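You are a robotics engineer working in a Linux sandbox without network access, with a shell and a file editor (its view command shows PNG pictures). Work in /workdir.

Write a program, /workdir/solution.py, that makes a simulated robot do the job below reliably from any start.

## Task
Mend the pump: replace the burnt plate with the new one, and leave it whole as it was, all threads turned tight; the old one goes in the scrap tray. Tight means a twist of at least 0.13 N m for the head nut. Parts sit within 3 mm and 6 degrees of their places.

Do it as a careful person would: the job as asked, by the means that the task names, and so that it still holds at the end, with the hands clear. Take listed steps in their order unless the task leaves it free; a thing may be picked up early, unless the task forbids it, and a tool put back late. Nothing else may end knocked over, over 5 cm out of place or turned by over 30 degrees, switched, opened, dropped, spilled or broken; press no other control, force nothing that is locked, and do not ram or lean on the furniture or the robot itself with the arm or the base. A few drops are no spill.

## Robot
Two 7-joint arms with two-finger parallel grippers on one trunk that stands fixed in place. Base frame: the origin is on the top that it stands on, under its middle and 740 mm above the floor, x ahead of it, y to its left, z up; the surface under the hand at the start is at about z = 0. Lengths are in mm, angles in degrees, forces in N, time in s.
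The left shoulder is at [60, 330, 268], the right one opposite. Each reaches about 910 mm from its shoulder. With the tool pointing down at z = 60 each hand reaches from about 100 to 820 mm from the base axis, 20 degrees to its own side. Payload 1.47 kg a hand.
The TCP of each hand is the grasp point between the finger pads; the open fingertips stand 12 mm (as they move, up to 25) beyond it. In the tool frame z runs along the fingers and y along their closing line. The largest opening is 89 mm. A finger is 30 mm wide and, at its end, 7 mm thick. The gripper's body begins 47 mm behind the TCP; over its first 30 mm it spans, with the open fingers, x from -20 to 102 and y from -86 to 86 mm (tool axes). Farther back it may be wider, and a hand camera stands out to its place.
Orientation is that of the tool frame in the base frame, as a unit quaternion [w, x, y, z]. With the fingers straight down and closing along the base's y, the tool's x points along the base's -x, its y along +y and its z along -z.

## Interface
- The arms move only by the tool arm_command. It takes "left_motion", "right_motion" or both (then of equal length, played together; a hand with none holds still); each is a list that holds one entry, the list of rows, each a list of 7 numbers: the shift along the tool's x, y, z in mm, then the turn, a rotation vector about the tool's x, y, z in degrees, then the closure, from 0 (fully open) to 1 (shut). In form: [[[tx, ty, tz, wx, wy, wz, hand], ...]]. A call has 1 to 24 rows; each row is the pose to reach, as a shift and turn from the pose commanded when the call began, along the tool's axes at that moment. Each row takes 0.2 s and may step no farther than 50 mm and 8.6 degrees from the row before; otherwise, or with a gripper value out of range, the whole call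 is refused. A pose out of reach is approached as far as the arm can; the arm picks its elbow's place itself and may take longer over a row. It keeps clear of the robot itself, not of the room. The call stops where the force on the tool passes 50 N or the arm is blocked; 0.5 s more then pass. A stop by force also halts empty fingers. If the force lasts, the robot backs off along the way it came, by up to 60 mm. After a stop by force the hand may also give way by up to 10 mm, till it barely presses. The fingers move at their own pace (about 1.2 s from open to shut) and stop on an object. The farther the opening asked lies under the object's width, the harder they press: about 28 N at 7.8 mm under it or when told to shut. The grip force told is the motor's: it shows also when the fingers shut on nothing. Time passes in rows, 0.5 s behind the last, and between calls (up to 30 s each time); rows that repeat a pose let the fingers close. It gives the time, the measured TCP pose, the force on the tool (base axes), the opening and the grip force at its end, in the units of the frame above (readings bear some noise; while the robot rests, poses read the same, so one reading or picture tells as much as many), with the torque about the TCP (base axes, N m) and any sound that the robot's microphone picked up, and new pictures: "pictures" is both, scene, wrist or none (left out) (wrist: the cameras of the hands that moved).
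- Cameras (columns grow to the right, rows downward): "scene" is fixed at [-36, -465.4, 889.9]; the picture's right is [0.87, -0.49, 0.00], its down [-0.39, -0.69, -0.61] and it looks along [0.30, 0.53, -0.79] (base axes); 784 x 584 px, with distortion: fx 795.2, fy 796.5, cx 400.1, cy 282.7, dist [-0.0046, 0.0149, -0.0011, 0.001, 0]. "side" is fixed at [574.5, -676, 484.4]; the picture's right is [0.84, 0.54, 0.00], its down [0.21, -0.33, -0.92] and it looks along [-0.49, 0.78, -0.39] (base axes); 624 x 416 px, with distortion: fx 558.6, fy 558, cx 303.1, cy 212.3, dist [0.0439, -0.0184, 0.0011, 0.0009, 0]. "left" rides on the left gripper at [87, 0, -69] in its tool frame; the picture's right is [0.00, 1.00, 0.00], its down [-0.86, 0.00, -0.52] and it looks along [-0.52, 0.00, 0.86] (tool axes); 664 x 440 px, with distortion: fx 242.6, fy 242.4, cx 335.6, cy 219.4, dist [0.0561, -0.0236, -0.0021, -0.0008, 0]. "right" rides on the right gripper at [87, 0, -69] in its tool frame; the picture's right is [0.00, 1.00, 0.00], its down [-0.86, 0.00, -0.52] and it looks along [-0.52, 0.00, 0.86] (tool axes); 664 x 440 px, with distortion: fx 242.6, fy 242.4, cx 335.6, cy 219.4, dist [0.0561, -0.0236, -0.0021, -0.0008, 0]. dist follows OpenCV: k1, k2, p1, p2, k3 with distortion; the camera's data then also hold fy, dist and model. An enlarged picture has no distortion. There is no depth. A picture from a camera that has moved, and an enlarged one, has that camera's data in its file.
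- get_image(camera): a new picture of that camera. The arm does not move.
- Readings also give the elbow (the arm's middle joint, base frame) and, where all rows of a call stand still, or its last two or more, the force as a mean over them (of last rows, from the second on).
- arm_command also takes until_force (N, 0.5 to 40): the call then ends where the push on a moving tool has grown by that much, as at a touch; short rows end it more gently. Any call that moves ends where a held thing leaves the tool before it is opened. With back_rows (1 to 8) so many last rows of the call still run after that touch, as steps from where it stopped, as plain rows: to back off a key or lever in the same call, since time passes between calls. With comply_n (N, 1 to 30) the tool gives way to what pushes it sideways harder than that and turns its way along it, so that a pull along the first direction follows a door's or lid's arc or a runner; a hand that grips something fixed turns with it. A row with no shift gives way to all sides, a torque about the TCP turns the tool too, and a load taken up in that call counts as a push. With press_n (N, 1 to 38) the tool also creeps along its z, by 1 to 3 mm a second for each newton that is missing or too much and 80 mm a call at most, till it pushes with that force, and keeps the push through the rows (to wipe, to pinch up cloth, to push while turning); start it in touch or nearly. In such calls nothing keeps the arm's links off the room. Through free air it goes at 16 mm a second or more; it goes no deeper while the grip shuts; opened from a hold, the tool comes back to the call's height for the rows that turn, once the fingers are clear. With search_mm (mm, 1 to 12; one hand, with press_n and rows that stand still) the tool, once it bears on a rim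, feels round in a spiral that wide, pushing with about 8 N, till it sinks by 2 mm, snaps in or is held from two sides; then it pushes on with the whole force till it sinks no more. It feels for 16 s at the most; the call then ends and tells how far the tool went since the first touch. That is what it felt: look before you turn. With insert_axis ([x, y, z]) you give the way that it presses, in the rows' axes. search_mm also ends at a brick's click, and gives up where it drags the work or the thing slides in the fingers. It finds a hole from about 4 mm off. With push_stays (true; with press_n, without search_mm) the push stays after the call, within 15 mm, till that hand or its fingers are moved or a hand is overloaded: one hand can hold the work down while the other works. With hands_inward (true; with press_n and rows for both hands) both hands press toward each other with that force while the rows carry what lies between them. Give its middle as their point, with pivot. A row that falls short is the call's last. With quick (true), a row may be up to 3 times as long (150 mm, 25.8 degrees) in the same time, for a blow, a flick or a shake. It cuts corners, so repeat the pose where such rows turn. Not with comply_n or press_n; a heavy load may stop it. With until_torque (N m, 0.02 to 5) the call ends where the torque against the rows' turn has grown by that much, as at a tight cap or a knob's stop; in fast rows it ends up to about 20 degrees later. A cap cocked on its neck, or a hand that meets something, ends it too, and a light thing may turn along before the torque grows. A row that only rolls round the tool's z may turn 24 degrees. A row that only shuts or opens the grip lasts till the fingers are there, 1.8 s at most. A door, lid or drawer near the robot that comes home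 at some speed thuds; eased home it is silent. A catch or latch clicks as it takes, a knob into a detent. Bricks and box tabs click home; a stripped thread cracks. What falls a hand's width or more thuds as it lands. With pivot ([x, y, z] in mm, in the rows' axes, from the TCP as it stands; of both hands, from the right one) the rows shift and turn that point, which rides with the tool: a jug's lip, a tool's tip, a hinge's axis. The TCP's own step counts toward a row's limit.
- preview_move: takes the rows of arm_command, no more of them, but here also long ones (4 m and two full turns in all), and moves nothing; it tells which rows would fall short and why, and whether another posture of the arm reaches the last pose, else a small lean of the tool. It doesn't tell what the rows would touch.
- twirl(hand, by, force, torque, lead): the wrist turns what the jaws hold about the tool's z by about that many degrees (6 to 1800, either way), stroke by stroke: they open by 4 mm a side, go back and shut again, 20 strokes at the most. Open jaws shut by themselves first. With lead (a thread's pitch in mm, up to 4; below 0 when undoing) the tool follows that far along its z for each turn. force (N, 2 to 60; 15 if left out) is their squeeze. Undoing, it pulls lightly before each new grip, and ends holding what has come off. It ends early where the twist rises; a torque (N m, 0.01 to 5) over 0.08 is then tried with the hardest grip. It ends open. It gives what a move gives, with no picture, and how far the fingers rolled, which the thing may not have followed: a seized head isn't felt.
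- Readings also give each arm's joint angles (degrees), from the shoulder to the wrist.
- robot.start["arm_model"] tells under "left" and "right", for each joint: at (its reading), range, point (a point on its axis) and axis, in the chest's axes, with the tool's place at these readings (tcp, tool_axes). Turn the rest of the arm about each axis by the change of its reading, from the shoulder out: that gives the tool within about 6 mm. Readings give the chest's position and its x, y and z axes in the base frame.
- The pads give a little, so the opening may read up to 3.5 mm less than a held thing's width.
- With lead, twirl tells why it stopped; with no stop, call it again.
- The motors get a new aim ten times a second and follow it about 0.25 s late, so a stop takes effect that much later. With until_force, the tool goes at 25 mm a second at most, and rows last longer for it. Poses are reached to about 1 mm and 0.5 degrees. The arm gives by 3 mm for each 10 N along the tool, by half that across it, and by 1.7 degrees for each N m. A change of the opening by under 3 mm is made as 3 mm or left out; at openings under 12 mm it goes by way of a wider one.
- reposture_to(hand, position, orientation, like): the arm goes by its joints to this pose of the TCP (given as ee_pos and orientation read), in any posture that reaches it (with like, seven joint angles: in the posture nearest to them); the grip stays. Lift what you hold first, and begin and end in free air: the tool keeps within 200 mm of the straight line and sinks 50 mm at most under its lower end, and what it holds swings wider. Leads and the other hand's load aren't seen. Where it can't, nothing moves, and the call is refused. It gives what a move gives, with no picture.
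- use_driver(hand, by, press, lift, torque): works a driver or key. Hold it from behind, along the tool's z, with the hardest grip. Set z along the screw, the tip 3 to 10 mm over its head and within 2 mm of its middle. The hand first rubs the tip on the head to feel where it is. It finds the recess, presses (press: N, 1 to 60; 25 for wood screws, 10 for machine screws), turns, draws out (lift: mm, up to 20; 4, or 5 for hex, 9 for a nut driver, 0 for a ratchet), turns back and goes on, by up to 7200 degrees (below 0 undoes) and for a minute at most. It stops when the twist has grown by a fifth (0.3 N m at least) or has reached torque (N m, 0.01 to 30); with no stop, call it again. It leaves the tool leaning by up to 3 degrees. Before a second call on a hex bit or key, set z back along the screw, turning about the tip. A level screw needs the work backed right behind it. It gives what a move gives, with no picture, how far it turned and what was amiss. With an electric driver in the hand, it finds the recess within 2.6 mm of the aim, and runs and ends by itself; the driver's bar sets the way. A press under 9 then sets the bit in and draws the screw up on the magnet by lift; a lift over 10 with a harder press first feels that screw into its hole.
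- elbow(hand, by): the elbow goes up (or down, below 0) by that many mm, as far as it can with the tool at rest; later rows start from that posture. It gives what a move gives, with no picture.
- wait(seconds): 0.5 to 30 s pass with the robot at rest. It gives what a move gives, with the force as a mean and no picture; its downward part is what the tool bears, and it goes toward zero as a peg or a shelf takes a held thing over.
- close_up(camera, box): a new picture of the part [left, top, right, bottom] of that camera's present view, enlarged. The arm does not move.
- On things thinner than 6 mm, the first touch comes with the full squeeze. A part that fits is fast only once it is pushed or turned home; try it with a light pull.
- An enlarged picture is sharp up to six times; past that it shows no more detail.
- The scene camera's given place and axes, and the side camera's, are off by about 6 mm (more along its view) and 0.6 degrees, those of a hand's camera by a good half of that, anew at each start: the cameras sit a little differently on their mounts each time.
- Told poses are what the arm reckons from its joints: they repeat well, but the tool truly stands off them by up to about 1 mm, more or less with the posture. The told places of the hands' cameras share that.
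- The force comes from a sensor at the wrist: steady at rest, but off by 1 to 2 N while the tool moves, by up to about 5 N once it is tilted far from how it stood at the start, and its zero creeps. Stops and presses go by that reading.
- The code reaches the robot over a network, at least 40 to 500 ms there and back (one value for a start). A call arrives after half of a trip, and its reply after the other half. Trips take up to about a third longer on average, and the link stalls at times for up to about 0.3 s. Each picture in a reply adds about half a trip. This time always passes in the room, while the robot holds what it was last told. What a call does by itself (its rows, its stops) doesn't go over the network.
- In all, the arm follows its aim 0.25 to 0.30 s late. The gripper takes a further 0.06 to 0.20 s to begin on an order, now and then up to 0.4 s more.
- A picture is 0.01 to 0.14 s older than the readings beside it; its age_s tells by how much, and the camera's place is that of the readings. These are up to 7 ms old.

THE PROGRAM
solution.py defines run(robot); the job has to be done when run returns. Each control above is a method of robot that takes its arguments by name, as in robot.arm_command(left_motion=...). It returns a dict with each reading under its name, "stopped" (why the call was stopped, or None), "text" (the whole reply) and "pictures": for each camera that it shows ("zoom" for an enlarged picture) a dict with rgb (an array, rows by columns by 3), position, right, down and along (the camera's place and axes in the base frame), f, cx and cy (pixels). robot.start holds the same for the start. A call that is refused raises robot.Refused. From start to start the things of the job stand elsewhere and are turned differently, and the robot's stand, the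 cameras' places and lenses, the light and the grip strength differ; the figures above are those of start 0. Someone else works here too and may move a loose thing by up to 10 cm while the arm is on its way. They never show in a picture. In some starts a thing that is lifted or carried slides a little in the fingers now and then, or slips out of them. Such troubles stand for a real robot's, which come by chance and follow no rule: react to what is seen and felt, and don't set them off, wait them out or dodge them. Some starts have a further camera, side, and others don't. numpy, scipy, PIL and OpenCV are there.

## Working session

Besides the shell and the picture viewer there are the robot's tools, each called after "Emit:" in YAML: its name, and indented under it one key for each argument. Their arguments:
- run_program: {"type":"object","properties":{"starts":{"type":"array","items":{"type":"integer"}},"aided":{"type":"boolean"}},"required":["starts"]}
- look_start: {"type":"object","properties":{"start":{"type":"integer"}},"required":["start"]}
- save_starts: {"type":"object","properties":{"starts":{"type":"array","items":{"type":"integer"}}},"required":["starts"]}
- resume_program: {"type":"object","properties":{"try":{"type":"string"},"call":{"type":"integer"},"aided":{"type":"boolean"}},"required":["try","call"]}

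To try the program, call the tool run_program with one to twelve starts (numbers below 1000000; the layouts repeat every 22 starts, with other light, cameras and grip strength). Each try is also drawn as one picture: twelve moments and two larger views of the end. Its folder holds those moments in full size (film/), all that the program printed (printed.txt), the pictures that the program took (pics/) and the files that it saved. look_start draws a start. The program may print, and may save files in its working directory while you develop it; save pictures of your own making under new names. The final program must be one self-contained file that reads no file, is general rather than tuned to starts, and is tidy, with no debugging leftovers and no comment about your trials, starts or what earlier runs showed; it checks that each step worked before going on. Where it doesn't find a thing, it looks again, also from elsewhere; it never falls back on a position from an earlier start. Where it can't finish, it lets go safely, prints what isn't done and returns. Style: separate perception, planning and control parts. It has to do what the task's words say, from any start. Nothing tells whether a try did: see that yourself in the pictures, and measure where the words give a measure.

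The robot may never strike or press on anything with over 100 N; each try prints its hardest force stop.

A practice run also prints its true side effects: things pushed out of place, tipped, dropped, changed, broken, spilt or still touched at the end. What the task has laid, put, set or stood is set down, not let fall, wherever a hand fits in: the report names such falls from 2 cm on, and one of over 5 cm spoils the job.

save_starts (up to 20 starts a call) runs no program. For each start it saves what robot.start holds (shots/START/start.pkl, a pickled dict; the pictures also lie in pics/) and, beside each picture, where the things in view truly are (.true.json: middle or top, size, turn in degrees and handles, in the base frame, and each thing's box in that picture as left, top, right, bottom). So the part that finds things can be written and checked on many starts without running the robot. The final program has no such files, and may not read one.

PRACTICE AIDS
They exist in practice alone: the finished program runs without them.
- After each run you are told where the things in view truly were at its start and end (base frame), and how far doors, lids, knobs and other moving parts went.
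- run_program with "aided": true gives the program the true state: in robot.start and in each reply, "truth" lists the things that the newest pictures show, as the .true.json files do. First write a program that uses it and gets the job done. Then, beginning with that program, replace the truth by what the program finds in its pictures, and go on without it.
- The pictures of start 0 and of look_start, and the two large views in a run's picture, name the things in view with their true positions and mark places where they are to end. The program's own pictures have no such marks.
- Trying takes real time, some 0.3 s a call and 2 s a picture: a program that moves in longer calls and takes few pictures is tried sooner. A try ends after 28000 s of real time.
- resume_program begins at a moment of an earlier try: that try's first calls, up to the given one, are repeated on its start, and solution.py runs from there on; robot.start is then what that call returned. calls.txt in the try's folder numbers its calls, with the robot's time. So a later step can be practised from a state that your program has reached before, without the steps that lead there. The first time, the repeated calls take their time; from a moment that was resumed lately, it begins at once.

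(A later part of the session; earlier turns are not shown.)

```bash
cd /workdir; cat src/5_job.py
```

```text
# ======================================================================================================
# The job
# ======================================================================================================

TRIES = 12
NUT_RISE = 9.5                # from a nut's seat to where its thread catches
SNUG, TIGHT = 0.1, 0.2        # N m
ASIDE, TO_TRAY, TO_SEAT = 'aside', 'to the scrap tray', 'to its seat'


def surroundings(shape, pose, margin):
    """The corners of a box round the edges by which a thing is known."""
    (x, y), z = np.abs(shape.edges[:, :2]).max(0) + margin, shape.edges[:, 2]
    return transform(pose, lattice((-x, x), (-y, y), (z.min(), z.max()), 1000.0))


class Job:
    def __init__(self, robot):
        self.hands = {side: Hand(robot, side) for side in BASES}
        self.planner = Planner()
        self.views = {side: [] for side in BASES}
        self.sweeps = {}          # for each nut, the range of twist in which the hand can turn it
        self.stage = 'finding the things'

    # --- The steps in their order ---------------------------------------------------------------------

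    def mend(self):
        self.insist(self.survey)
        self.insist(self.measure_pump)
        stand_ins = self.planner.stand_ins(self.new_plate)
        self.planner.things += stand_ins
        for part in [*self.nuts, self.shroud, self.head]:
            self.bring(part, ASIDE)
        self.bring(self.burnt_plate, TO_TRAY)
        self.planner.things = [thing for thing in self.planner.things if thing not in stand_ins]
        for part in [self.new_plate, self.head, self.shroud, *self.nuts]:
            self.bring(part, TO_SEAT)
        for nut in self.nuts:
            self.stage = f'tightening the {nut.name}'
            self.insist(self.tighten, nut)
        self.stage = 'looking the work over'
        self.insist(self.inspect)

    def insist(self, step, *arguments):
        """Repeats a step till it says that it is done."""
        for _ in range(TRIES):
            try:
                if step(*arguments):
                    return
            except Setback as setback:
                print(f'While {self.stage}: {setback}.')
                self.note_lost_loads()
        raise Setback('it did not work after several tries')

    def note_lost_loads(self):
        for hand in self.hands.values():
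            if hand.load and not hand.holds(hand.load.shape):
                hand.load.pose = frame((*hand.load_pose[:2, 3], 0.0), yaw_of(hand.load_pose))
                hand.load.lost, hand.load = True, None

    def leave(self):
        """Sets down what is still held, and takes the hands out of the way."""
        for hand in self.hands.values():
            if hand.load:
                self.bring(hand.load, ASIDE)
        for hand in self.hands.values():
            self.rest(hand)

    # --- Moving about ---------------------------------------------------------------------------------

    def go(self, hand, goal):
        space = self.planner.space(hand.side, hand.load)
        hand.travel(space.route(hand.pose, hand.twist, goal, hand.body))

    def go_over(self, hand, part, shape, pose, grip):
        """Takes the hand to its place over a grip, provided that the arm can go on down to that grip."""
        space = self.planner.space(hand.side, part)
        route = space.route(hand.pose, hand.twist, space.hover(shape, pose, grip), hand.body)
        if not hand.reaches(route[::-4][::-1] + [pose @ grip]):
            self.fail_at(hand, pose @ grip, 'the arm cannot reach there')
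        try:
            hand.travel(route)
        except Setback as setback:
            self.fail_at(hand, pose @ grip, setback)

    def rest(self, hand):
        if distance(hand.pose, rest_pose(hand.side)) > 20.0:
            self.go(hand, rest_pose(hand.side))

    def call_up(self, side=None):
        """The hand of a side, or the main one, with the other hand out of its way."""
        side = side or self.planner.main_side
        self.rest(self.hands[other_side(side)])
        return self.hands[side]

    def let_go(self, hand, shape):
        """Opens the jaws round a part that needs no holding, and rises clear of it."""
        hand.set_opening(shape.opening)
        hand.follow([raised(hand.pose, 45.0)])

    def fail_at(self, hand, tool, reason):
        self.planner.failures[hand.side].append(tool)
        raise Setback(reason)

    # --- Looking --------------------------------------------------------------------------------------

    def survey(self):
        """Looks over the top with each hand, from other places each time, and finds pump, plate and tray."""
        x, heading = [(350.0, 0.0), (280.0, 30.0), (420.0, -30.0)][len(self.views['right']) // 3 % 3]
        for hand in self.hands.values():
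            for y in (100.0, 330.0, 560.0):
                self.go(hand, tool_pose((x, OUTWARD[hand.side] * y, 400.0), OUTWARD[hand.side] * heading))
                self.views[hand.side].append(hand.look())
            self.rest(hand)
        things = []
        for name, shape in (('pump', PUMP), ('new plate', NEW_PLATE), ('scrap tray', TRAY)):
            pose, score = search(sum(self.views.values(), []), shape, frame((250.0, 0.0, 0.0)), (280, 800),
                                 range(0, 180, 6), 3.0)
            if score < LIKENESS:
                raise Setback(f'the {name} is not to be seen')
            things.append(Thing(name, shape, pose))
        self.pump, self.new_plate, self.tray = self.planner.things = things
        self.pump.fitted, self.planner.pump = True, self.pump
        self.planner.choose_main_side()
        return True

    def look_down_on_pump(self, hand, twist, height):
        """Takes the hand over the pump and returns a close view of its top."""
        self.go(hand, twisted(hand.side, (*self.pump.pose[:2, 3], height), twist) @ frame((-15.0, 0.0, 0.0)))
        return hand.close_up(surroundings(PUMP, self.pump.pose, 22.0))

    def measure_pump(self):
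        """Sees the pump from three sides, which sets the camera right, too, and maps the room round it."""
        hand = self.call_up()
        self.map_clutter()
        views, sightings = [], []
        for twist in (-100.0, 0.0, 100.0):
            views.append(self.look_down_on_pump(hand, twist, 235.0))
            sightings.append(find_resting(views[-1], PUMP, self.pump.pose, 21.0))
            self.views[hand.side].append(hand.look())
            if sightings[-1] is None:
                self.survey()
                raise Setback('the pump is not where it seemed to be')
        self.pump.pose, hand.calibrated = calibrate(views, sightings), True
        self.map_clutter()

        def fitted(name, shape, position):
            seat = self.pump.pose @ frame(position)
            return Thing(name, shape, seat, seat, True)

        self.nuts = [fitted(f'{rank} nut', NUT, (*stud, NUT_SEAT))
                     for rank, stud in zip(('first', 'second', 'third', 'fourth'), STUDS)]
        self.shroud = fitted('shroud', SHROUD, (0.0, 0.0, SHROUD_SEAT))
        self.head = fitted('cylinder head', HEAD, (0.0, 0.0, HEAD_SEAT))
        self.burnt_plate = fitted('burnt plate', BURNT_PLATE, (0.0, 0.0, PLATE_SEAT))
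        self.new_plate.seat = self.burnt_plate.seat
        self.planner.things += [*self.nuts, self.shroud, self.head, self.burnt_plate]
        return True

    def map_clutter(self):
        self.planner.clutter = clutter_heights(self.views.values(), self.planner.things)

    def sight(self, hand, shape, expected):
        """The pose of a thing that should rest near the expected one, as seen from here; or None."""
        view = hand.close_up(surroundings(shape, expected, 22.0))
        pose = find_resting(view, shape, expected, 0.0 if hand.calibrated else 21.0)
        if pose is not None and not hand.calibrated:
            calibrate_depth(view, pose, expected[2, 3])
            pose, hand.calibrated = find_resting(view, shape, expected, 0.0), True
        return None if pose is None else settle(view, shape, pose, expected[2, 3])

    def find_again(self, hand, thing):
        """Looks from several places for a thing that is not where it was."""
        shape, last = thing.shape, frame((*thing.pose[:2, 3], 0.0), yaw_of(thing.pose))
        taken = [other.pose for other in self.planner.things if other.shape is shape and other is not thing]
        area = lattice((-170, 170), (-170, 170), (0, 0), 170.0) + last[:3, 3]
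        for shift in ((0, 0), (60, 150), (60, -150), (-90, 0), (150, 0)):
            position = last[:3, 3] + [*shift, 330.0] - [90.0 * bool(hand.load), 0.0, 0.0]
            lookout = tool_pose((max(position[0], 240.0), *position[1:]), 0.0)
            if math.isinf(reach_cost(hand.side, lookout)):
                continue
            self.go(hand, lookout)
            rough, score = search([hand.close_up(area)], shape, last, (170, 170), turns(shape, 90, 5),
                                  1.0 if shape is NUT else 2.0, taken)
            pose = self.sight(hand, shape, rough) if score > LIKENESS else None
            if pose is not None:
                thing.pose, thing.fitted, thing.lost = pose, False, False
                return
        raise Setback(f'the {thing.name} is not to be found')

    def recover(self, part):
        """Looks for a part that has slipped from a hand: on its seat, if it was lost near there, and on the top."""
        hand = self.call_up()
        hand.opening = FULL_OPENING
        if distance(part.pose, part.seat) < 30.0:
            seat = raised(part.seat, NUT_RISE) if part.shape is NUT else part.seat
            self.go(hand, twisted(hand.side, (*seat[:2, 3], 220.0), 0.0))
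            if self.sight(hand, part.shape, seat) is not None:
                part.pose = seat @ frame(yaw=180 * round((yaw_of(part.pose) - yaw_of(seat)) / 180))
                part.fitted, part.lost = True, False
                return
        self.find_again(hand, part)

    def confirm(self, hand, thing):
        """Looks at a thing and brings its pose up to date; tells whether it was where it was thought."""
        pose = self.sight(hand, thing.shape, thing.pose)
        if pose is None:
            print(f'The {thing.name} is not where it was; looking for it.')
            self.find_again(hand, thing)
            return False
        in_place, thing.pose = distance(pose, thing.pose) < 6.0, pose
        return in_place

    def check_grip(self, hand):
        """Sees how the load sits in the jaws now; tells whether that could be made out."""
        shape = hand.load.shape
        if not hand.holds(shape):
            raise Setback(f'the {hand.load.name} has slipped out')
        view = hand.close_up(surroundings(shape, hand.load_pose, 10.0))
        view.covered = None
        pose = find_held(view, shape, hand.load_pose)
        if pose is not None:
            hand.grip = np.linalg.solve(pose, hand.pose)
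        return pose is not None

    def inspect(self):
        hand = self.call_up()
        if find_resting(self.look_down_on_pump(hand, 0.0, 235.0), PUMP, self.pump.pose, 0.0) is None:
            raise Setback('the pump does not look whole')
        return True

    # --- Carrying parts -------------------------------------------------------------------------------

    def bring(self, part, aim):
        self.stage = f'bringing the {part.name} {aim}'
        self.insist(self.carry, part, aim)

    def site(self, part, aim):
        if aim == ASIDE:
            return None
        return self.planner.seat_site(part) if aim == TO_SEAT else self.planner.tray_site(part, self.tray)

    def carry(self, part, aim):
        """Takes a part one stretch of its way; tells whether that was the last one."""
        hand = next((hand for hand in self.hands.values() if hand.load), None)
        if part.lost:
            self.recover(part)
        if hand is None:
            hand = self.unscrew(part) if part.fitted and part.shape is NUT else self.take(part, self.site(part, aim))
        return hand is not None and self.put(hand, part, aim)

    def take(self, part, goal):
        """Takes a part up and returns the hand; returns None if it had to be sought or dragged first."""
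        cost, choice = self.planner.grasp(part, goal)
        if goal and cost > DRAG_COST:
            drag_cost, drag = self.planner.drag(part, goal)
            if drag_cost < cost:
                return self.drag(part, *drag)
        if choice is None:
            raise Setback('no hand can get at it')
        hand, grip = self.call_up(choice[0]), choice[1]
        if not self.close_on(hand, part, part.shape, grip):
            return None
        self.lift(hand, part, grip)
        return hand

    def close_on(self, hand, part, shape, grip):
        """Grips a part, unless a look from above shows that it has been moved."""
        hand.opening = shape.opening
        self.go_over(hand, part, shape, part.pose, grip)
        if not self.confirm(hand, part):
            return False
        tool = part.pose @ grip
        above = raised(tool, hand.pose[2, 3] - tool[2, 3])
        if not hand.reaches([above, tool]):
            self.fail_at(hand, tool, 'the arm cannot take that grip')
        hand.follow([above])
        if not hand.ease_to(tool):
            hand.follow([above])
            self.fail_at(hand, tool, 'the hand met something on its way down')
        hand.set_opening(shape.width - SQUEEZE)
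        if not hand.holds(shape):
            hand.set_opening(shape.opening)
            hand.follow([above])
            self.fail_at(hand, tool, 'the jaws did not close on it')
        return True

    def lift(self, hand, part, grip):
        start = hand.pose
        height = self.planner.space(hand.side, part).hover(part.shape, part.pose, grip)[2, 3]
        above = raised(start, height - start[2, 3])
        if not hand.ease_to(above, 18.0) and hand.holds(part.shape):
            hand.creep_to(start)
            hand.set_opening(part.shape.opening)
            hand.follow([above])
            self.fail_at(hand, start, 'it did not come up freely')
        hand.load, hand.grip, part.fitted = part, grip, False

    def drag(self, part, grip, end):
        hand, shape = self.call_up(), by_the_lug(part.shape)
        if self.close_on(hand, part, shape, grip):
            start = hand.pose
            hand.ease_to(frame(end[:3, 3] - part.pose[:3, 3]) @ start, 15.0)
            part.pose = frame((*(hand.pose - start)[:2, 3], 0.0)) @ part.pose
            self.let_go(hand, shape)

    def put(self, hand, part, aim):
        """Brings a held part to its aim, or else sets it down for a better grip; tells which it was."""
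        goal = self.site(part, aim)
        pose = self.planner.placing(hand.side, part, hand.grip, goal) if self.check_grip(hand) and goal else None
        if pose is None:
            pose = self.planner.parking(hand.side, part, hand.grip, goal)
            if pose is None:
                raise Setback('there is no room to set it down')
            self.set_down(hand, part, pose)
            return aim == ASIDE
        if aim == TO_TRAY:
            return self.put_in_tray(hand, part, pose)
        return self.screw_on(hand, part) if part.shape is NUT else self.fit(hand, part, pose)

    def hold_over(self, hand, part, pose):
        """Carries the load to straight over a pose and sees that it has not slid much on the way."""
        planned = pose @ hand.grip
        self.go_over(hand, part, part.shape, pose, hand.grip)
        self.check_grip(hand)
        tool = pose @ hand.grip
        if np.abs(step_between(planned, tool)).max() > 5.0:
            raise Setback('it has slid in the fingers')
        above = raised(tool, hand.pose[2, 3] - tool[2, 3])
        if not hand.reaches([above, tool]):
            self.fail_at(hand, tool, 'the arm cannot reach that place')
        hand.follow([above])
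        return above

    def lower_and_release(self, hand, part, pose, above):
        """Lowers the load till it rests at the pose's height, lets go and looks at it."""
        tool = pose @ hand.grip
        if not hand.ease_to(raised(tool, 7.0)) or hand.creep_to(raised(tool, -7.0)) \
                or hand.pose[2, 3] > tool[2, 3] + 4.0 or not hand.holds(part.shape):
            hand.follow([raised(hand.pose, above[2, 3] - hand.pose[2, 3])])
            self.fail_at(hand, tool, 'it did not come to rest at the right height')
        self.release(hand, pose)
        hand.follow([above])

    def release(self, hand, pose):
        hand.load.pose = pose
        hand.set_opening(hand.load.shape.opening)
        hand.load = None

    def set_down(self, hand, part, pose):
        self.lower_and_release(hand, part, pose, self.hold_over(hand, part, pose))
        self.confirm(hand, part)

    def put_in_tray(self, hand, part, pose):
        above = self.hold_over(hand, part, pose)
        if not self.confirm(hand, self.tray):
            return False
        self.lower_and_release(hand, part, pose, above)
        return self.confirm(hand, part)

    def fit(self, hand, part, pose):
        """Threads a flat part onto the four studs and lowers it to its seat."""
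        above = self.hold_over(hand, part, pose)
        entry = STUD_TOP - pose[2, 3]
        for shift in [(0.0, 0.0), *FEELING_STEPS]:
            shifted = frame((*shift, 0.0)) @ pose
            tool = shifted @ hand.grip
            if hand.ease_to(raised(tool, entry + 4.0)) and hand.creep_to(raised(tool, entry - 7.0)):
                break
            hand.follow([raised(hand.pose, 4.0)])
        else:
            hand.follow([above])
            self.fail_at(hand, tool, 'it did not go onto the studs')
        self.lower_and_release(hand, part, shifted, above)
        part.pose, part.fitted = pose, True
        return self.confirm(hand, part)

    # --- Nuts -----------------------------------------------------------------------------------------

    def on_nut(self, nut, twist):
        """The tool's pose for gripping a nut on its stud with a twist."""
        return twisted(self.planner.main_side, (nut.pose @ grip_on(NUT))[:3, 3], twist)

    def sweep(self, hand, nut):
        """The range of twist in which the arm, now over a stud, can turn the nut there."""
        if nut not in self.sweeps:
            position = (nut.seat @ grip_on(NUT))[:3, 3]
            for low, high in self.planner.sweeps(nut):
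                if hand.reaches([twisted(hand.side, position, twist) for twist in range(low, high + 1, 20)]):
                    self.sweeps[nut] = low, high
                    break
            else:
                raise Setback('the arm cannot turn it')
        return self.sweeps[nut]

    def go_over_nut(self, nut):
        hand = self.call_up()
        hand.opening = NUT.opening
        self.go(hand, raised(self.on_nut(nut, sum(self.planner.sweeps(nut)[0]) / 2), 55.0))
        return hand

    def sink_round_nut(self, hand, nut, twist):
        hand.roll(hand.twist - twist)
        tool = self.on_nut(nut, twist)
        hand.follow([raised(tool, 25.0)])
        if not hand.ease_to(tool):
            raise Setback('the hand met something on its way down')

    def regrip(self, hand, nut, twist):
        """Lets go of a nut on its stud, rolls back to a twist and grips it again."""
        hand.roll(hand.twist - twist, opening=NUT.opening)
        step = step_between(hand.pose, self.on_nut(nut, twist))
        hand.play([step, [*step, NUT.width - SQUEEZE]])
        self.check_nut(hand, nut)

    def check_nut(self, hand, nut):
        if not hand.holds(NUT):
            self.let_go(hand, NUT)
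            nut.fitted, nut.lost = False, True
            raise Setback('the jaws did not close on it')

    def unscrew(self, nut):
        """Undoes a nut stroke by stroke, lifts it off and returns the hand."""
        hand = self.go_over_nut(nut)
        if not self.confirm(hand, nut):
            return None
        low, high = self.sweep(hand, nut)
        self.sink_round_nut(hand, nut, low)
        slack_force = hand.read('force')[2]
        hand.set_opening(NUT.width - SQUEEZE)
        self.check_nut(hand, nut)
        for _ in range(math.ceil(10 * 360 / (high - low))):
            hand.roll(low - high, lead=THREAD_PITCH)
            nut.pose = raised(nut.pose, THREAD_PITCH * (high - low) / 360)
            if nut.pose[2, 3] > NUT_SEAT + 6.0 and not hand.is_held_down(slack_force):
                nut.pose = frame(nut.pose[:3, 3], yaw_of(hand.pose))
                self.lift(hand, nut, grip_on(NUT))
                return hand
            self.regrip(hand, nut, low)
        self.let_go(hand, NUT)
        raise Setback('it does not come off')

    def screw_on(self, hand, nut):
        """Starts a held nut on its stud and runs it down till it is snug."""
        low, high = self.sweeps[nut]
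        start = raised(nut.seat, NUT_RISE)
        heading = azimuth(hand.side, start[:3, 3]) + high
        pose = frame(start[:3, 3], heading - yaw_of(hand.grip))
        above = self.hold_over(hand, nut, pose)
        for shift in [(0.0, 0.0), *FEELING_STEPS]:
            tool = frame((*shift, 0.0)) @ pose @ hand.grip
            hand.ease_to(raised(tool, 6.0))
            slack_force = hand.read('force')[2]
            hand.creep_to(raised(tool, -4.0))
            axis = [float(value) for value in np.linalg.inv(hand.grip)[:2, 3]] + [0.0]
            hand.roll(min(high - low, 120), 8.0, THREAD_PITCH, until_torque=SNUG, pivot=axis)
            if hand.is_held_down(slack_force):
                break
            hand.follow([raised(hand.pose, 8.0)])
            hand.roll(hand.twist - high)
        else:
            hand.follow([above])
            self.fail_at(hand, tool, 'its thread did not catch')
        self.release(hand, frame(start[:3, 3], yaw_of(hand.pose)))
        nut.pose, nut.fitted = raised(nut.pose, -THREAD_PITCH * (high - hand.twist) / 360), True
        self.run_down(hand, nut)
        self.let_go(hand, NUT)
        return True

    def run_down(self, hand, nut):
        """With open jaws round a nut on its stud: turns it on till it is snug on its seat, and keeps hold."""
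        low, high = self.sweeps[nut]
        early_stops = 0
        for _ in range(math.ceil(10 * 360 / (high - low))):
            flats = yaw_of(nut.pose) - azimuth(hand.side, nut.pose[:3, 3])
            self.regrip(hand, nut, high + 10 - (high + 10 - flats) % 60)
            stopped = False
            while not stopped and hand.twist > low + 3:
                before, near_seat = hand.twist, nut.pose[2, 3] < NUT_SEAT + 2.5
                stopped = hand.roll(min(before - low, 120 if near_seat else 240), 5.0 if near_seat else 24.0,
                                    THREAD_PITCH, until_torque=SNUG)
                height = max(NUT_SEAT, nut.pose[2, 3] - THREAD_PITCH * (before - hand.twist) / 360)
                nut.pose = frame((*nut.pose[:2, 3], height), yaw_of(hand.pose))
            if stopped and near_seat:
                return
            early_stops += stopped
            if early_stops == 3:
                break
        self.let_go(hand, NUT)
        raise Setback('it does not run down to its seat')

    def tighten(self, nut):
        """Turns a seated nut on in small steps till the wrist feels the full torque at rest."""
        hand = self.go_over_nut(nut)
        self.sink_round_nut(hand, nut, self.sweeps[nut][1])
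        slack_torque = hand.read('torque')[2]
        self.run_down(hand, nut)
        torque = 0.0
        for _ in range(15):
            hand.play([[0, 0, 0, 0, 0, 1.5]] * 3)
            last, torque = torque, slack_torque - hand.read('torque')[2]
            if torque >= TIGHT and last >= SNUG:
                break
        nut.pose = frame(nut.pose[:3, 3], yaw_of(hand.pose))
        self.let_go(hand, NUT)
        if torque < TIGHT:
            raise Setback('it does not get tight')
        print(f'The {nut.name} is tight at {torque:.2f} N m.')
        return True


def run(robot):
    job = Job(robot)
    try:
        job.mend()
        print('The pump is mended, and the burnt plate is in the scrap tray.')
    except (Setback, robot.Refused) as trouble:
        print(f'Not done. Gave up while {job.stage}: {trouble}.')
    try:
        job.leave()
    except (Setback, robot.Refused) as trouble:
        print(f'The hands could not be taken clear: {trouble}.')
```

```bash
cd /workdir; cat src/3_planning.py
```

```text
# ======================================================================================================
# Planning
# ======================================================================================================

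GAP_LEVEL = 10.0      # the spacing of the heights at which gaps are tabulated
RELAY_COST = 9.0      # of setting a part down on the way and gripping it anew
DRAG_COST = 4.0
OTHER_HAND_COST = 3.0
FAILURE_COST = 6.0    # of a pose at which a try has gone wrong
MOST_TWIST = 150.0
REST_ANGLE = 120.0
FEELING_STEPS = [(radius * math.cos(angle), radius * math.sin(angle)) for radius in (1.1, 2.2)
                 for angle in np.radians(range(0, 360, 60))]


def tool_pose(position, heading, pitch=0.0):
    """The pose of a tool that points down, with its camera toward the heading."""
    return frame(position, heading, pitch) @ POINTING_DOWN


def other_side(side):
    return 'left' if side == 'right' else 'right'


def azimuth(side, position):
    return math.degrees(math.atan2(position[1] - BASES[side][1], position[0] - BASES[side][0]))


def twist_of(side, tool):
    """How far a tool is turned from facing away from its arm's base."""
    return wrap(yaw_of(tool) - azimuth(side, tool[:3, 3]))


def pitch_of(tool):
    return -math.degrees(math.asin(tool[2, 0]))


def twisted(side, position, twist):
    return tool_pose(position, azimuth(side, position) + twist)


def around_base(side, angle, radius):
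    """The point at an angle from straight ahead, counted to the arm's own side."""
    return BASES[side] + radius * np.array([math.cos(math.radians(angle)), OUTWARD[side] * math.sin(math.radians(angle))])


def rest_pose(side):
    """Where an idle hand waits: high up and out to its own side."""
    return twisted(side, (*around_base(side, REST_ANGLE, 380.0), 420.0), 0.0)


def reach_cost(side, tool):
    """Grows as an arm has to stretch or to fold for a pose, or comes near the other arm's shoulder."""
    wrist = tool[:3, 3] - WRIST_LENGTH * tool[:3, 2]
    span = math.hypot(math.dist(wrist[:2], BASES[side]) - WRIST_OFFSET, wrist[2] - SHOULDER_HEIGHT)
    if not 115.0 < span < 625.0:
        return math.inf
    room = math.dist(wrist[:2], around_base(other_side(side), 0.0, 38.0))
    return max(0.0, span - 560.0) / 15 + max(0.0, 150.0 - span) / 10 + max(0.0, 155.0 - room) / 4


def grip_at(shape, spot, heading, pitch):
    """The tool's pose in a part's frame, with the middle of the fingertips over a spot."""
    height = shape.tip_height + FINGER_HALF_WIDTH * abs(math.sin(math.radians(pitch)))
    return tool_pose((*spot, height), heading, pitch) @ frame((0.0, 0.0, -fingertip_reach(shape.width)))


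def grip_on(shape, yaw=0.0, pitch=0.0, offset=0.0):
    """A grip across a part's middle. A pitched finger meets it with its lower corner."""
    return frame(yaw=yaw) @ grip_at(shape, (offset - 0.3 * pitch, 0.0), 0.0, pitch)


def grips(shape):
    """The ways to grip a part for lifting, each with its cost, the cheapest first."""
    pitches = (0, 6, -6, 12, -12, 20, -20, 30, -30)
    offsets = sorted({share * shape.play for share in (-1.0, -0.5, 0.0, 0.5, 1.0)})
    options = [(grip_on(shape, yaw, pitch, offset), abs(pitch) / 4 + abs(offset) / 5)
               for yaw, pitch, offset in product(np.arange(0.0, 360.0, shape.period), pitches, offsets)]
    return sorted(options, key=lambda option: option[1])


def by_the_lug(shape):
    return replace(shape, width=25.0, tip_height=1.8)


def lug_grips(shape):
    """The ways to grip a part by a corner lug, which serves to drag it only; each with its cost."""
    options = []
    for stud, facing, lean in product(STUDS, (1, -1), (0, 6, 12, -6, -12, -20, -30)):
        outward, angle = np.sign(stud[1]), math.radians(lean)
        beside_body = 28.0 + FINGER_HALF_WIDTH * math.cos(angle) + 9.0 * max(0.0, -math.tan(angle))
        grip = grip_at(by_the_lug(shape), (stud[0], outward * beside_body), 90.0 * outward * facing, lean * facing)
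        options.append((grip, abs(lean) / 10))
    return options


def cheapest(options):
    """Of (cost, choice) pairs the one that costs least; (inf, None) if none is possible."""
    return min([(math.inf, None), *options], key=lambda option: option[0])


class Space:
    """The room that one hand has between the clutter, the things and the robot itself.

    The hand may come close to the hosts, since its grips are made for working on them.
    """

    def __init__(self, side, clutter, things, hosts=(), failures=()):
        self.side, self.failures = side, failures
        obstacles, everything = clutter.copy(), clutter.copy()
        for thing in things:
            local = np.abs(transform(np.linalg.inv(upright(thing.pose)), MAP_POINTS))
            for x, y, height in thing.shape.blocks:
                inside = ((abs(local[..., 0] - np.mean(x)) <= np.ptp(x) / 2 + 2)
                          & (abs(local[..., 1] - np.mean(y)) <= np.ptp(y) / 2 + 2))
                for heights in [everything] if thing in hosts else [everything, obstacles]:
                    heights[inside] = np.maximum(heights[inside], thing.pose[2, 3] + height)
        for centre, radius, top in MAST + [(base, 58.0, 600.0) for base in BASES.values()]:
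            obstacles[map_disc(centre, radius)] = top
        self.cover = cv2.dilate(everything, round_kernel(3))
        self.gaps = np.stack([cv2.distanceTransform(np.uint8(obstacles <= level), cv2.DIST_L2, 5) * MAP_CELL
                              for level in np.arange(0.0, 400.0, GAP_LEVEL)])

    def gap(self, points):
        """How far the points, along their last axis but one, stay aside of whatever is as high as they."""
        levels = np.clip((points[..., 2] - 4) // GAP_LEVEL, 0, len(self.gaps) - 1).astype(int)
        return self.gaps[(levels, *map_cells(points))].min(-1)

    def lift_needed(self, points):
        """How far the points have to rise to pass over all that is under them."""
        return max(0.0, float(np.max(self.cover[map_cells(points)] + 20.0 - points[:, 2])))

    def strain(self, tool, body):
        """The cost of a pose for the arm's reach and for the closeness of the body's points to anything."""
        gap = self.gap(transform(tool, body))
        return reach_cost(self.side, tool) + (max(0.0, 30.0 - gap) / 10) ** 2 if gap > MAP_CELL else math.inf

    def hover(self, shape, pose, grip):
        """The pose over a grip from which the part is seen whole and to which it is lifted clear."""
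        points = np.vstack([transform(pose, shape.underside), transform(pose @ grip, gripper_points(shape.opening))])
        return raised(pose @ grip, max(55.0, 1.45 * shape.radius, self.lift_needed(points)))

    def cost(self, shape, pose, grip):
        """Of taking up or setting down a part at a pose with a grip."""
        tool = pose @ grip
        twist = abs(twist_of(self.side, tool))
        if twist > MOST_TWIST or math.isinf(reach_cost(self.side, tool)):
            return math.inf
        cost = (twist / 100) ** 2 + self.strain(tool, gripper_points(shape.opening))
        cost += FAILURE_COST * sum(distance(tool, failed) < 20 and np.abs(tool - failed)[:3, :3].max() < 0.15
                          for failed in self.failures)
        return cost if math.isinf(cost) else cost + reach_cost(self.side, self.hover(shape, pose, grip)) / 2

    def route(self, start, twist, goal, body):
        """Poses that lead the body over all things to goal, bowed forward round the robot where needed."""
        turn = twist_of(self.side, goal) - twist
        best_cost, best_poses = math.inf, None
        for bow in (0.0, 40.0, 80.0, 130.0, 180.0):
            count = math.ceil(max((distance(start, goal) + bow) / 20, abs(turn) / 7, 1))
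            poses = []
            for share in np.linspace(0.0, 1.0, count + 1):
                position = start[:3, 3] + share * (goal[:3, 3] - start[:3, 3])
                position[0] += bow * math.sin(math.pi * share)
                poses.append(tool_pose(position, azimuth(self.side, position) + twist + share * turn,
                                       pitch_of(start) + share * (pitch_of(goal) - pitch_of(start))))
            needed = np.array([pose[2, 3] + self.lift_needed(transform(pose, body)) for pose in poses])
            needed[1:-1] = np.max([needed[:-2], needed[1:-1], needed[2:]], 0)
            heights = np.minimum(np.maximum.accumulate(needed), np.maximum.accumulate(needed[::-1])[::-1])
            poses = [raised(pose, height - pose[2, 3]) for pose, height in zip(poses, heights)]
            cost = bow / 40 + sum(min(self.strain(pose, body), 40.0) for pose in poses) / 4
            if cost < best_cost:
                best_cost, best_poses = cost, poses
        return best_poses + [goal]


@dataclass
class Site:
    """Where a part is or may go."""
    poses: list                   # each with its cost
    hosts: list = ()
    sides: tuple = ('left', 'right')
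    most_pitch: float = 35.0


class Planner:
    """Keeps what is known of the work place, and chooses hands, grips and places."""

    def __init__(self):
        self.clutter = np.full(MAP_POINTS.shape[:2], TALLEST_CLUTTER, np.float32)
        self.things = []
        self.pump = None
        self.main_side = None
        self.failures = {side: [] for side in BASES}      # the tool poses at which a try went wrong

    def space(self, side, without=None, hosts=()):
        things = [thing for thing in self.things if thing is not without]
        return Space(side, self.clutter, things, hosts, self.failures[side])

    def choose_main_side(self):
        """Gives the work on the pump to the arm that is the more at ease over all four nuts."""
        def worst(side):
            space = Space(side, np.zeros_like(self.clutter), [])
            return max(min(space.cost(NUT, self.pump.pose @ frame((*stud, NUT_SEAT)), grip_on(NUT, yaw))
                           for yaw in range(0, 360, 30)) for stud in STUDS)
        self.main_side = min(BASES, key=worst)

    def pump_site(self, part, poses):
        return Site([(pose, 0.0) for pose in poses], [thing for thing in self.things if thing.fitted],
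                    (self.main_side,), 3.0 if part.shape is NUT else 13.0)

    def site_of(self, part):
        return self.pump_site(part, [part.pose]) if part.fitted else Site([(part.pose, 0.0)])

    def seat_site(self, part):
        """A nut goes on in any turn and a plate either way round; the rest goes back as it was."""
        yaws = range(0, 360, 30) if part.shape is NUT else (0, 180) if part.shape is NEW_PLATE else (0,)
        return self.pump_site(part, [part.seat @ frame(yaw=yaw) for yaw in yaws])

    def tray_site(self, part, tray):
        poses = []
        for x, y, yaw, flip in product((0, 12, -12), (0, 10, -10), (0, 12, -12, 90), (0, 180)):
            pose = frame((x, y, TRAY_FLOOR), yaw + flip)
            margin = np.min(TRAY_INSIDE - np.abs(transform(pose, part.shape.underside)[:, :2]))
            if margin > 5.0:
                poses.append((tray.pose @ pose, max(0.0, 18.0 - margin) / 5))
        return Site(poses, [tray])

    def rater(self, side, part, site):
        """A function that gives, for a grip, the lowest cost at a site and the part's pose for it."""
        space = self.space(side, part, site.hosts)
        return lambda grip: cheapest(
            (extra + space.cost(part.shape, pose, grip), pose) for pose, extra in site.poses
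            if side in site.sides and 180.0 - tilt_of(pose @ grip) <= site.most_pitch)

    def grasp(self, part, goal):
        """The cost of taking a part up for a goal, and the side and grip. No goal means to set it aside."""
        best = cheapest([])
        source = self.site_of(part)
        relay = goal and RELAY_COST + self.fresh_cost(part, goal)
        for side in source.sides:
            at_source, at_goal = self.rater(side, part, source), goal and self.rater(side, part, goal)
            for grip, cost in grips(part.shape):
                cost += at_source(grip)[0] + OTHER_HAND_COST * (side != self.main_side)
                if goal and cost < best[0]:
                    cost += min(at_goal(grip)[0], relay)
                best = cheapest([best, (cost, (side, grip))])
        return best

    def onward_grips(self, part, goal):
        """The best grips that bring a part to a goal, as cost, side and grip."""
        options = []
        for side in goal.sides:
            rate = self.rater(side, part, goal)
            options += [(cost + rate(grip)[0] + OTHER_HAND_COST * (side != self.main_side), side, grip)
                        for grip, cost in grips(part.shape)]
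        return sorted((option for option in options if math.isfinite(option[0])), key=lambda option: option[0])[:12]

    def fresh_cost(self, part, goal):
        return min((option[0] for option in self.onward_grips(part, goal)), default=math.inf)

    def placing(self, side, part, grip, goal):
        """The pose at the goal to which a held part is best brought without a new grip, or None."""
        cost, pose = self.rater(side, part, goal)(grip)
        return pose if cost < RELAY_COST + self.fresh_cost(part, goal) else None

    def onward_rater(self, part, goal):
        """A function that gives the cost of taking a part on to a goal from a pose on the top."""
        spaces = {side: self.space(side, part) for side in BASES}
        onward = self.onward_grips(part, goal) if goal else []
        return lambda pose: min((cost + spaces[side].cost(part.shape, pose, grip) for cost, side, grip in onward),
                                default=0.0)

    def parking(self, side, part, grip, goal):
        """A free spot for a held part: near the pump, in front of the robot and handy for the next step."""
        space, onward = self.space(side, part), self.onward_rater(part, goal)
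        spots = lattice((-300, 300), (-420, 420), (0, 0), 15.0) + self.pump.pose[:3, 3]
        costs = np.linalg.norm(spots - self.pump.pose[:3, 3], axis=1) / 70 + np.maximum(160 - spots[:, 0], 0) / 30
        options = []
        for yaw in range(0, 360, 30):
            gaps = space.gap(spots[:, None] + transform(frame(yaw=yaw), part.shape.underside))
            totals = costs + (np.maximum(35 - gaps, 0) / 8) ** 2
            options += [(cost, spot, yaw) for cost, spot in zip(totals[gaps > 15], spots[gaps > 15])]
        best = cheapest([])
        for cost, spot, yaw in sorted(options, key=lambda option: option[0]):
            if cost >= best[0]:
                break
            pose = frame(spot, yaw)
            cost += space.cost(part.shape, pose, grip)
            if cost < best[0]:
                best = cheapest([best, (cost + onward(pose), pose)])
        return best[1]

    def drag(self, part, goal):
        """The cost of dragging a part out of a tight place by a lug, and the grip and the end pose."""
        if part.fitted or part.shape is NUT:
            return cheapest([])
        space, onward = self.space(self.main_side, part), self.onward_rater(part, goal)
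        shape = by_the_lug(part.shape)
        holds = sorted(((cost + space.cost(shape, part.pose, grip), grip) for grip, cost in lug_grips(shape)),
                       key=lambda option: option[0])[:6]
        body = gripper_points(shape.opening)
        best = cheapest([])
        for length, direction in product((50, 80, 110, 140, 180), np.radians(range(0, 360, 15))):
            shift = length * np.array([math.cos(direction), math.sin(direction), 0.0])
            path = [frame(share * shift) @ part.pose for share in np.linspace(0.0, 1.0, length // 10 + 1)]
            crowding = [np.maximum(12 - space.gap(transform(pose, shape.underside)[:, None]), 0).sum() for pose in path]
            cost = DRAG_COST + length / 80 + (max(crowding) - crowding[0] + crowding[-1]) / 10
            if cost < best[0]:
                cost += onward(path[-1])
            for hold_cost, grip in holds:
                if cost + hold_cost < best[0] and abs(twist_of(self.main_side, path[-1] @ grip)) < MOST_TWIST:
                    strain = max(space.strain(pose @ grip, body) for pose in path[1:])
                    best = cheapest([best, (cost + hold_cost + strain / 2, (grip, path[-1]))])
        return best

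    def stand_ins(self, part):
        """Things that keep free the way along which a part must be dragged once the pump is bare, if it must."""
        bare = copy.copy(self)
        bare.things = [thing for thing in self.things if thing is self.pump or not thing.fitted]
        goal = bare.seat_site(part)
        cost, drag = bare.drag(part, goal)
        if cost >= bare.grasp(part, goal)[0]:
            return []
        return [Thing('way', part.shape, pose) for pose in (drag[1], (drag[1] + part.pose) / 2)]

    def sweeps(self, nut):
        """The ranges of twist through which the hand may turn a nut on its stud, the widest first."""
        space = self.space(self.main_side, nut, self.pump_site(nut, []).hosts)
        position = (nut.seat @ grip_on(NUT))[:3, 3]
        most = 120 if math.dist(position[:2], BASES[self.main_side]) > 190.0 else 90      # a folded arm's elbow sinks
        strain = {twist: space.strain(twisted(self.main_side, position, twist), gripper_points(NUT.opening))
                  for twist in range(-most, most + 1, 10)}
        options = []
        for span in (240, 180, 120, 60):
            for low in range(-most, most + 1 - span, 10):
                worst = max(strain[twist] for twist in range(low, low + span + 1, 10))
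                options.append((worst + abs(low + span / 2) / 50 - span / 30, low, low + span))
        return [(low, high) for cost, low, high in sorted(options) if math.isfinite(cost)]
```

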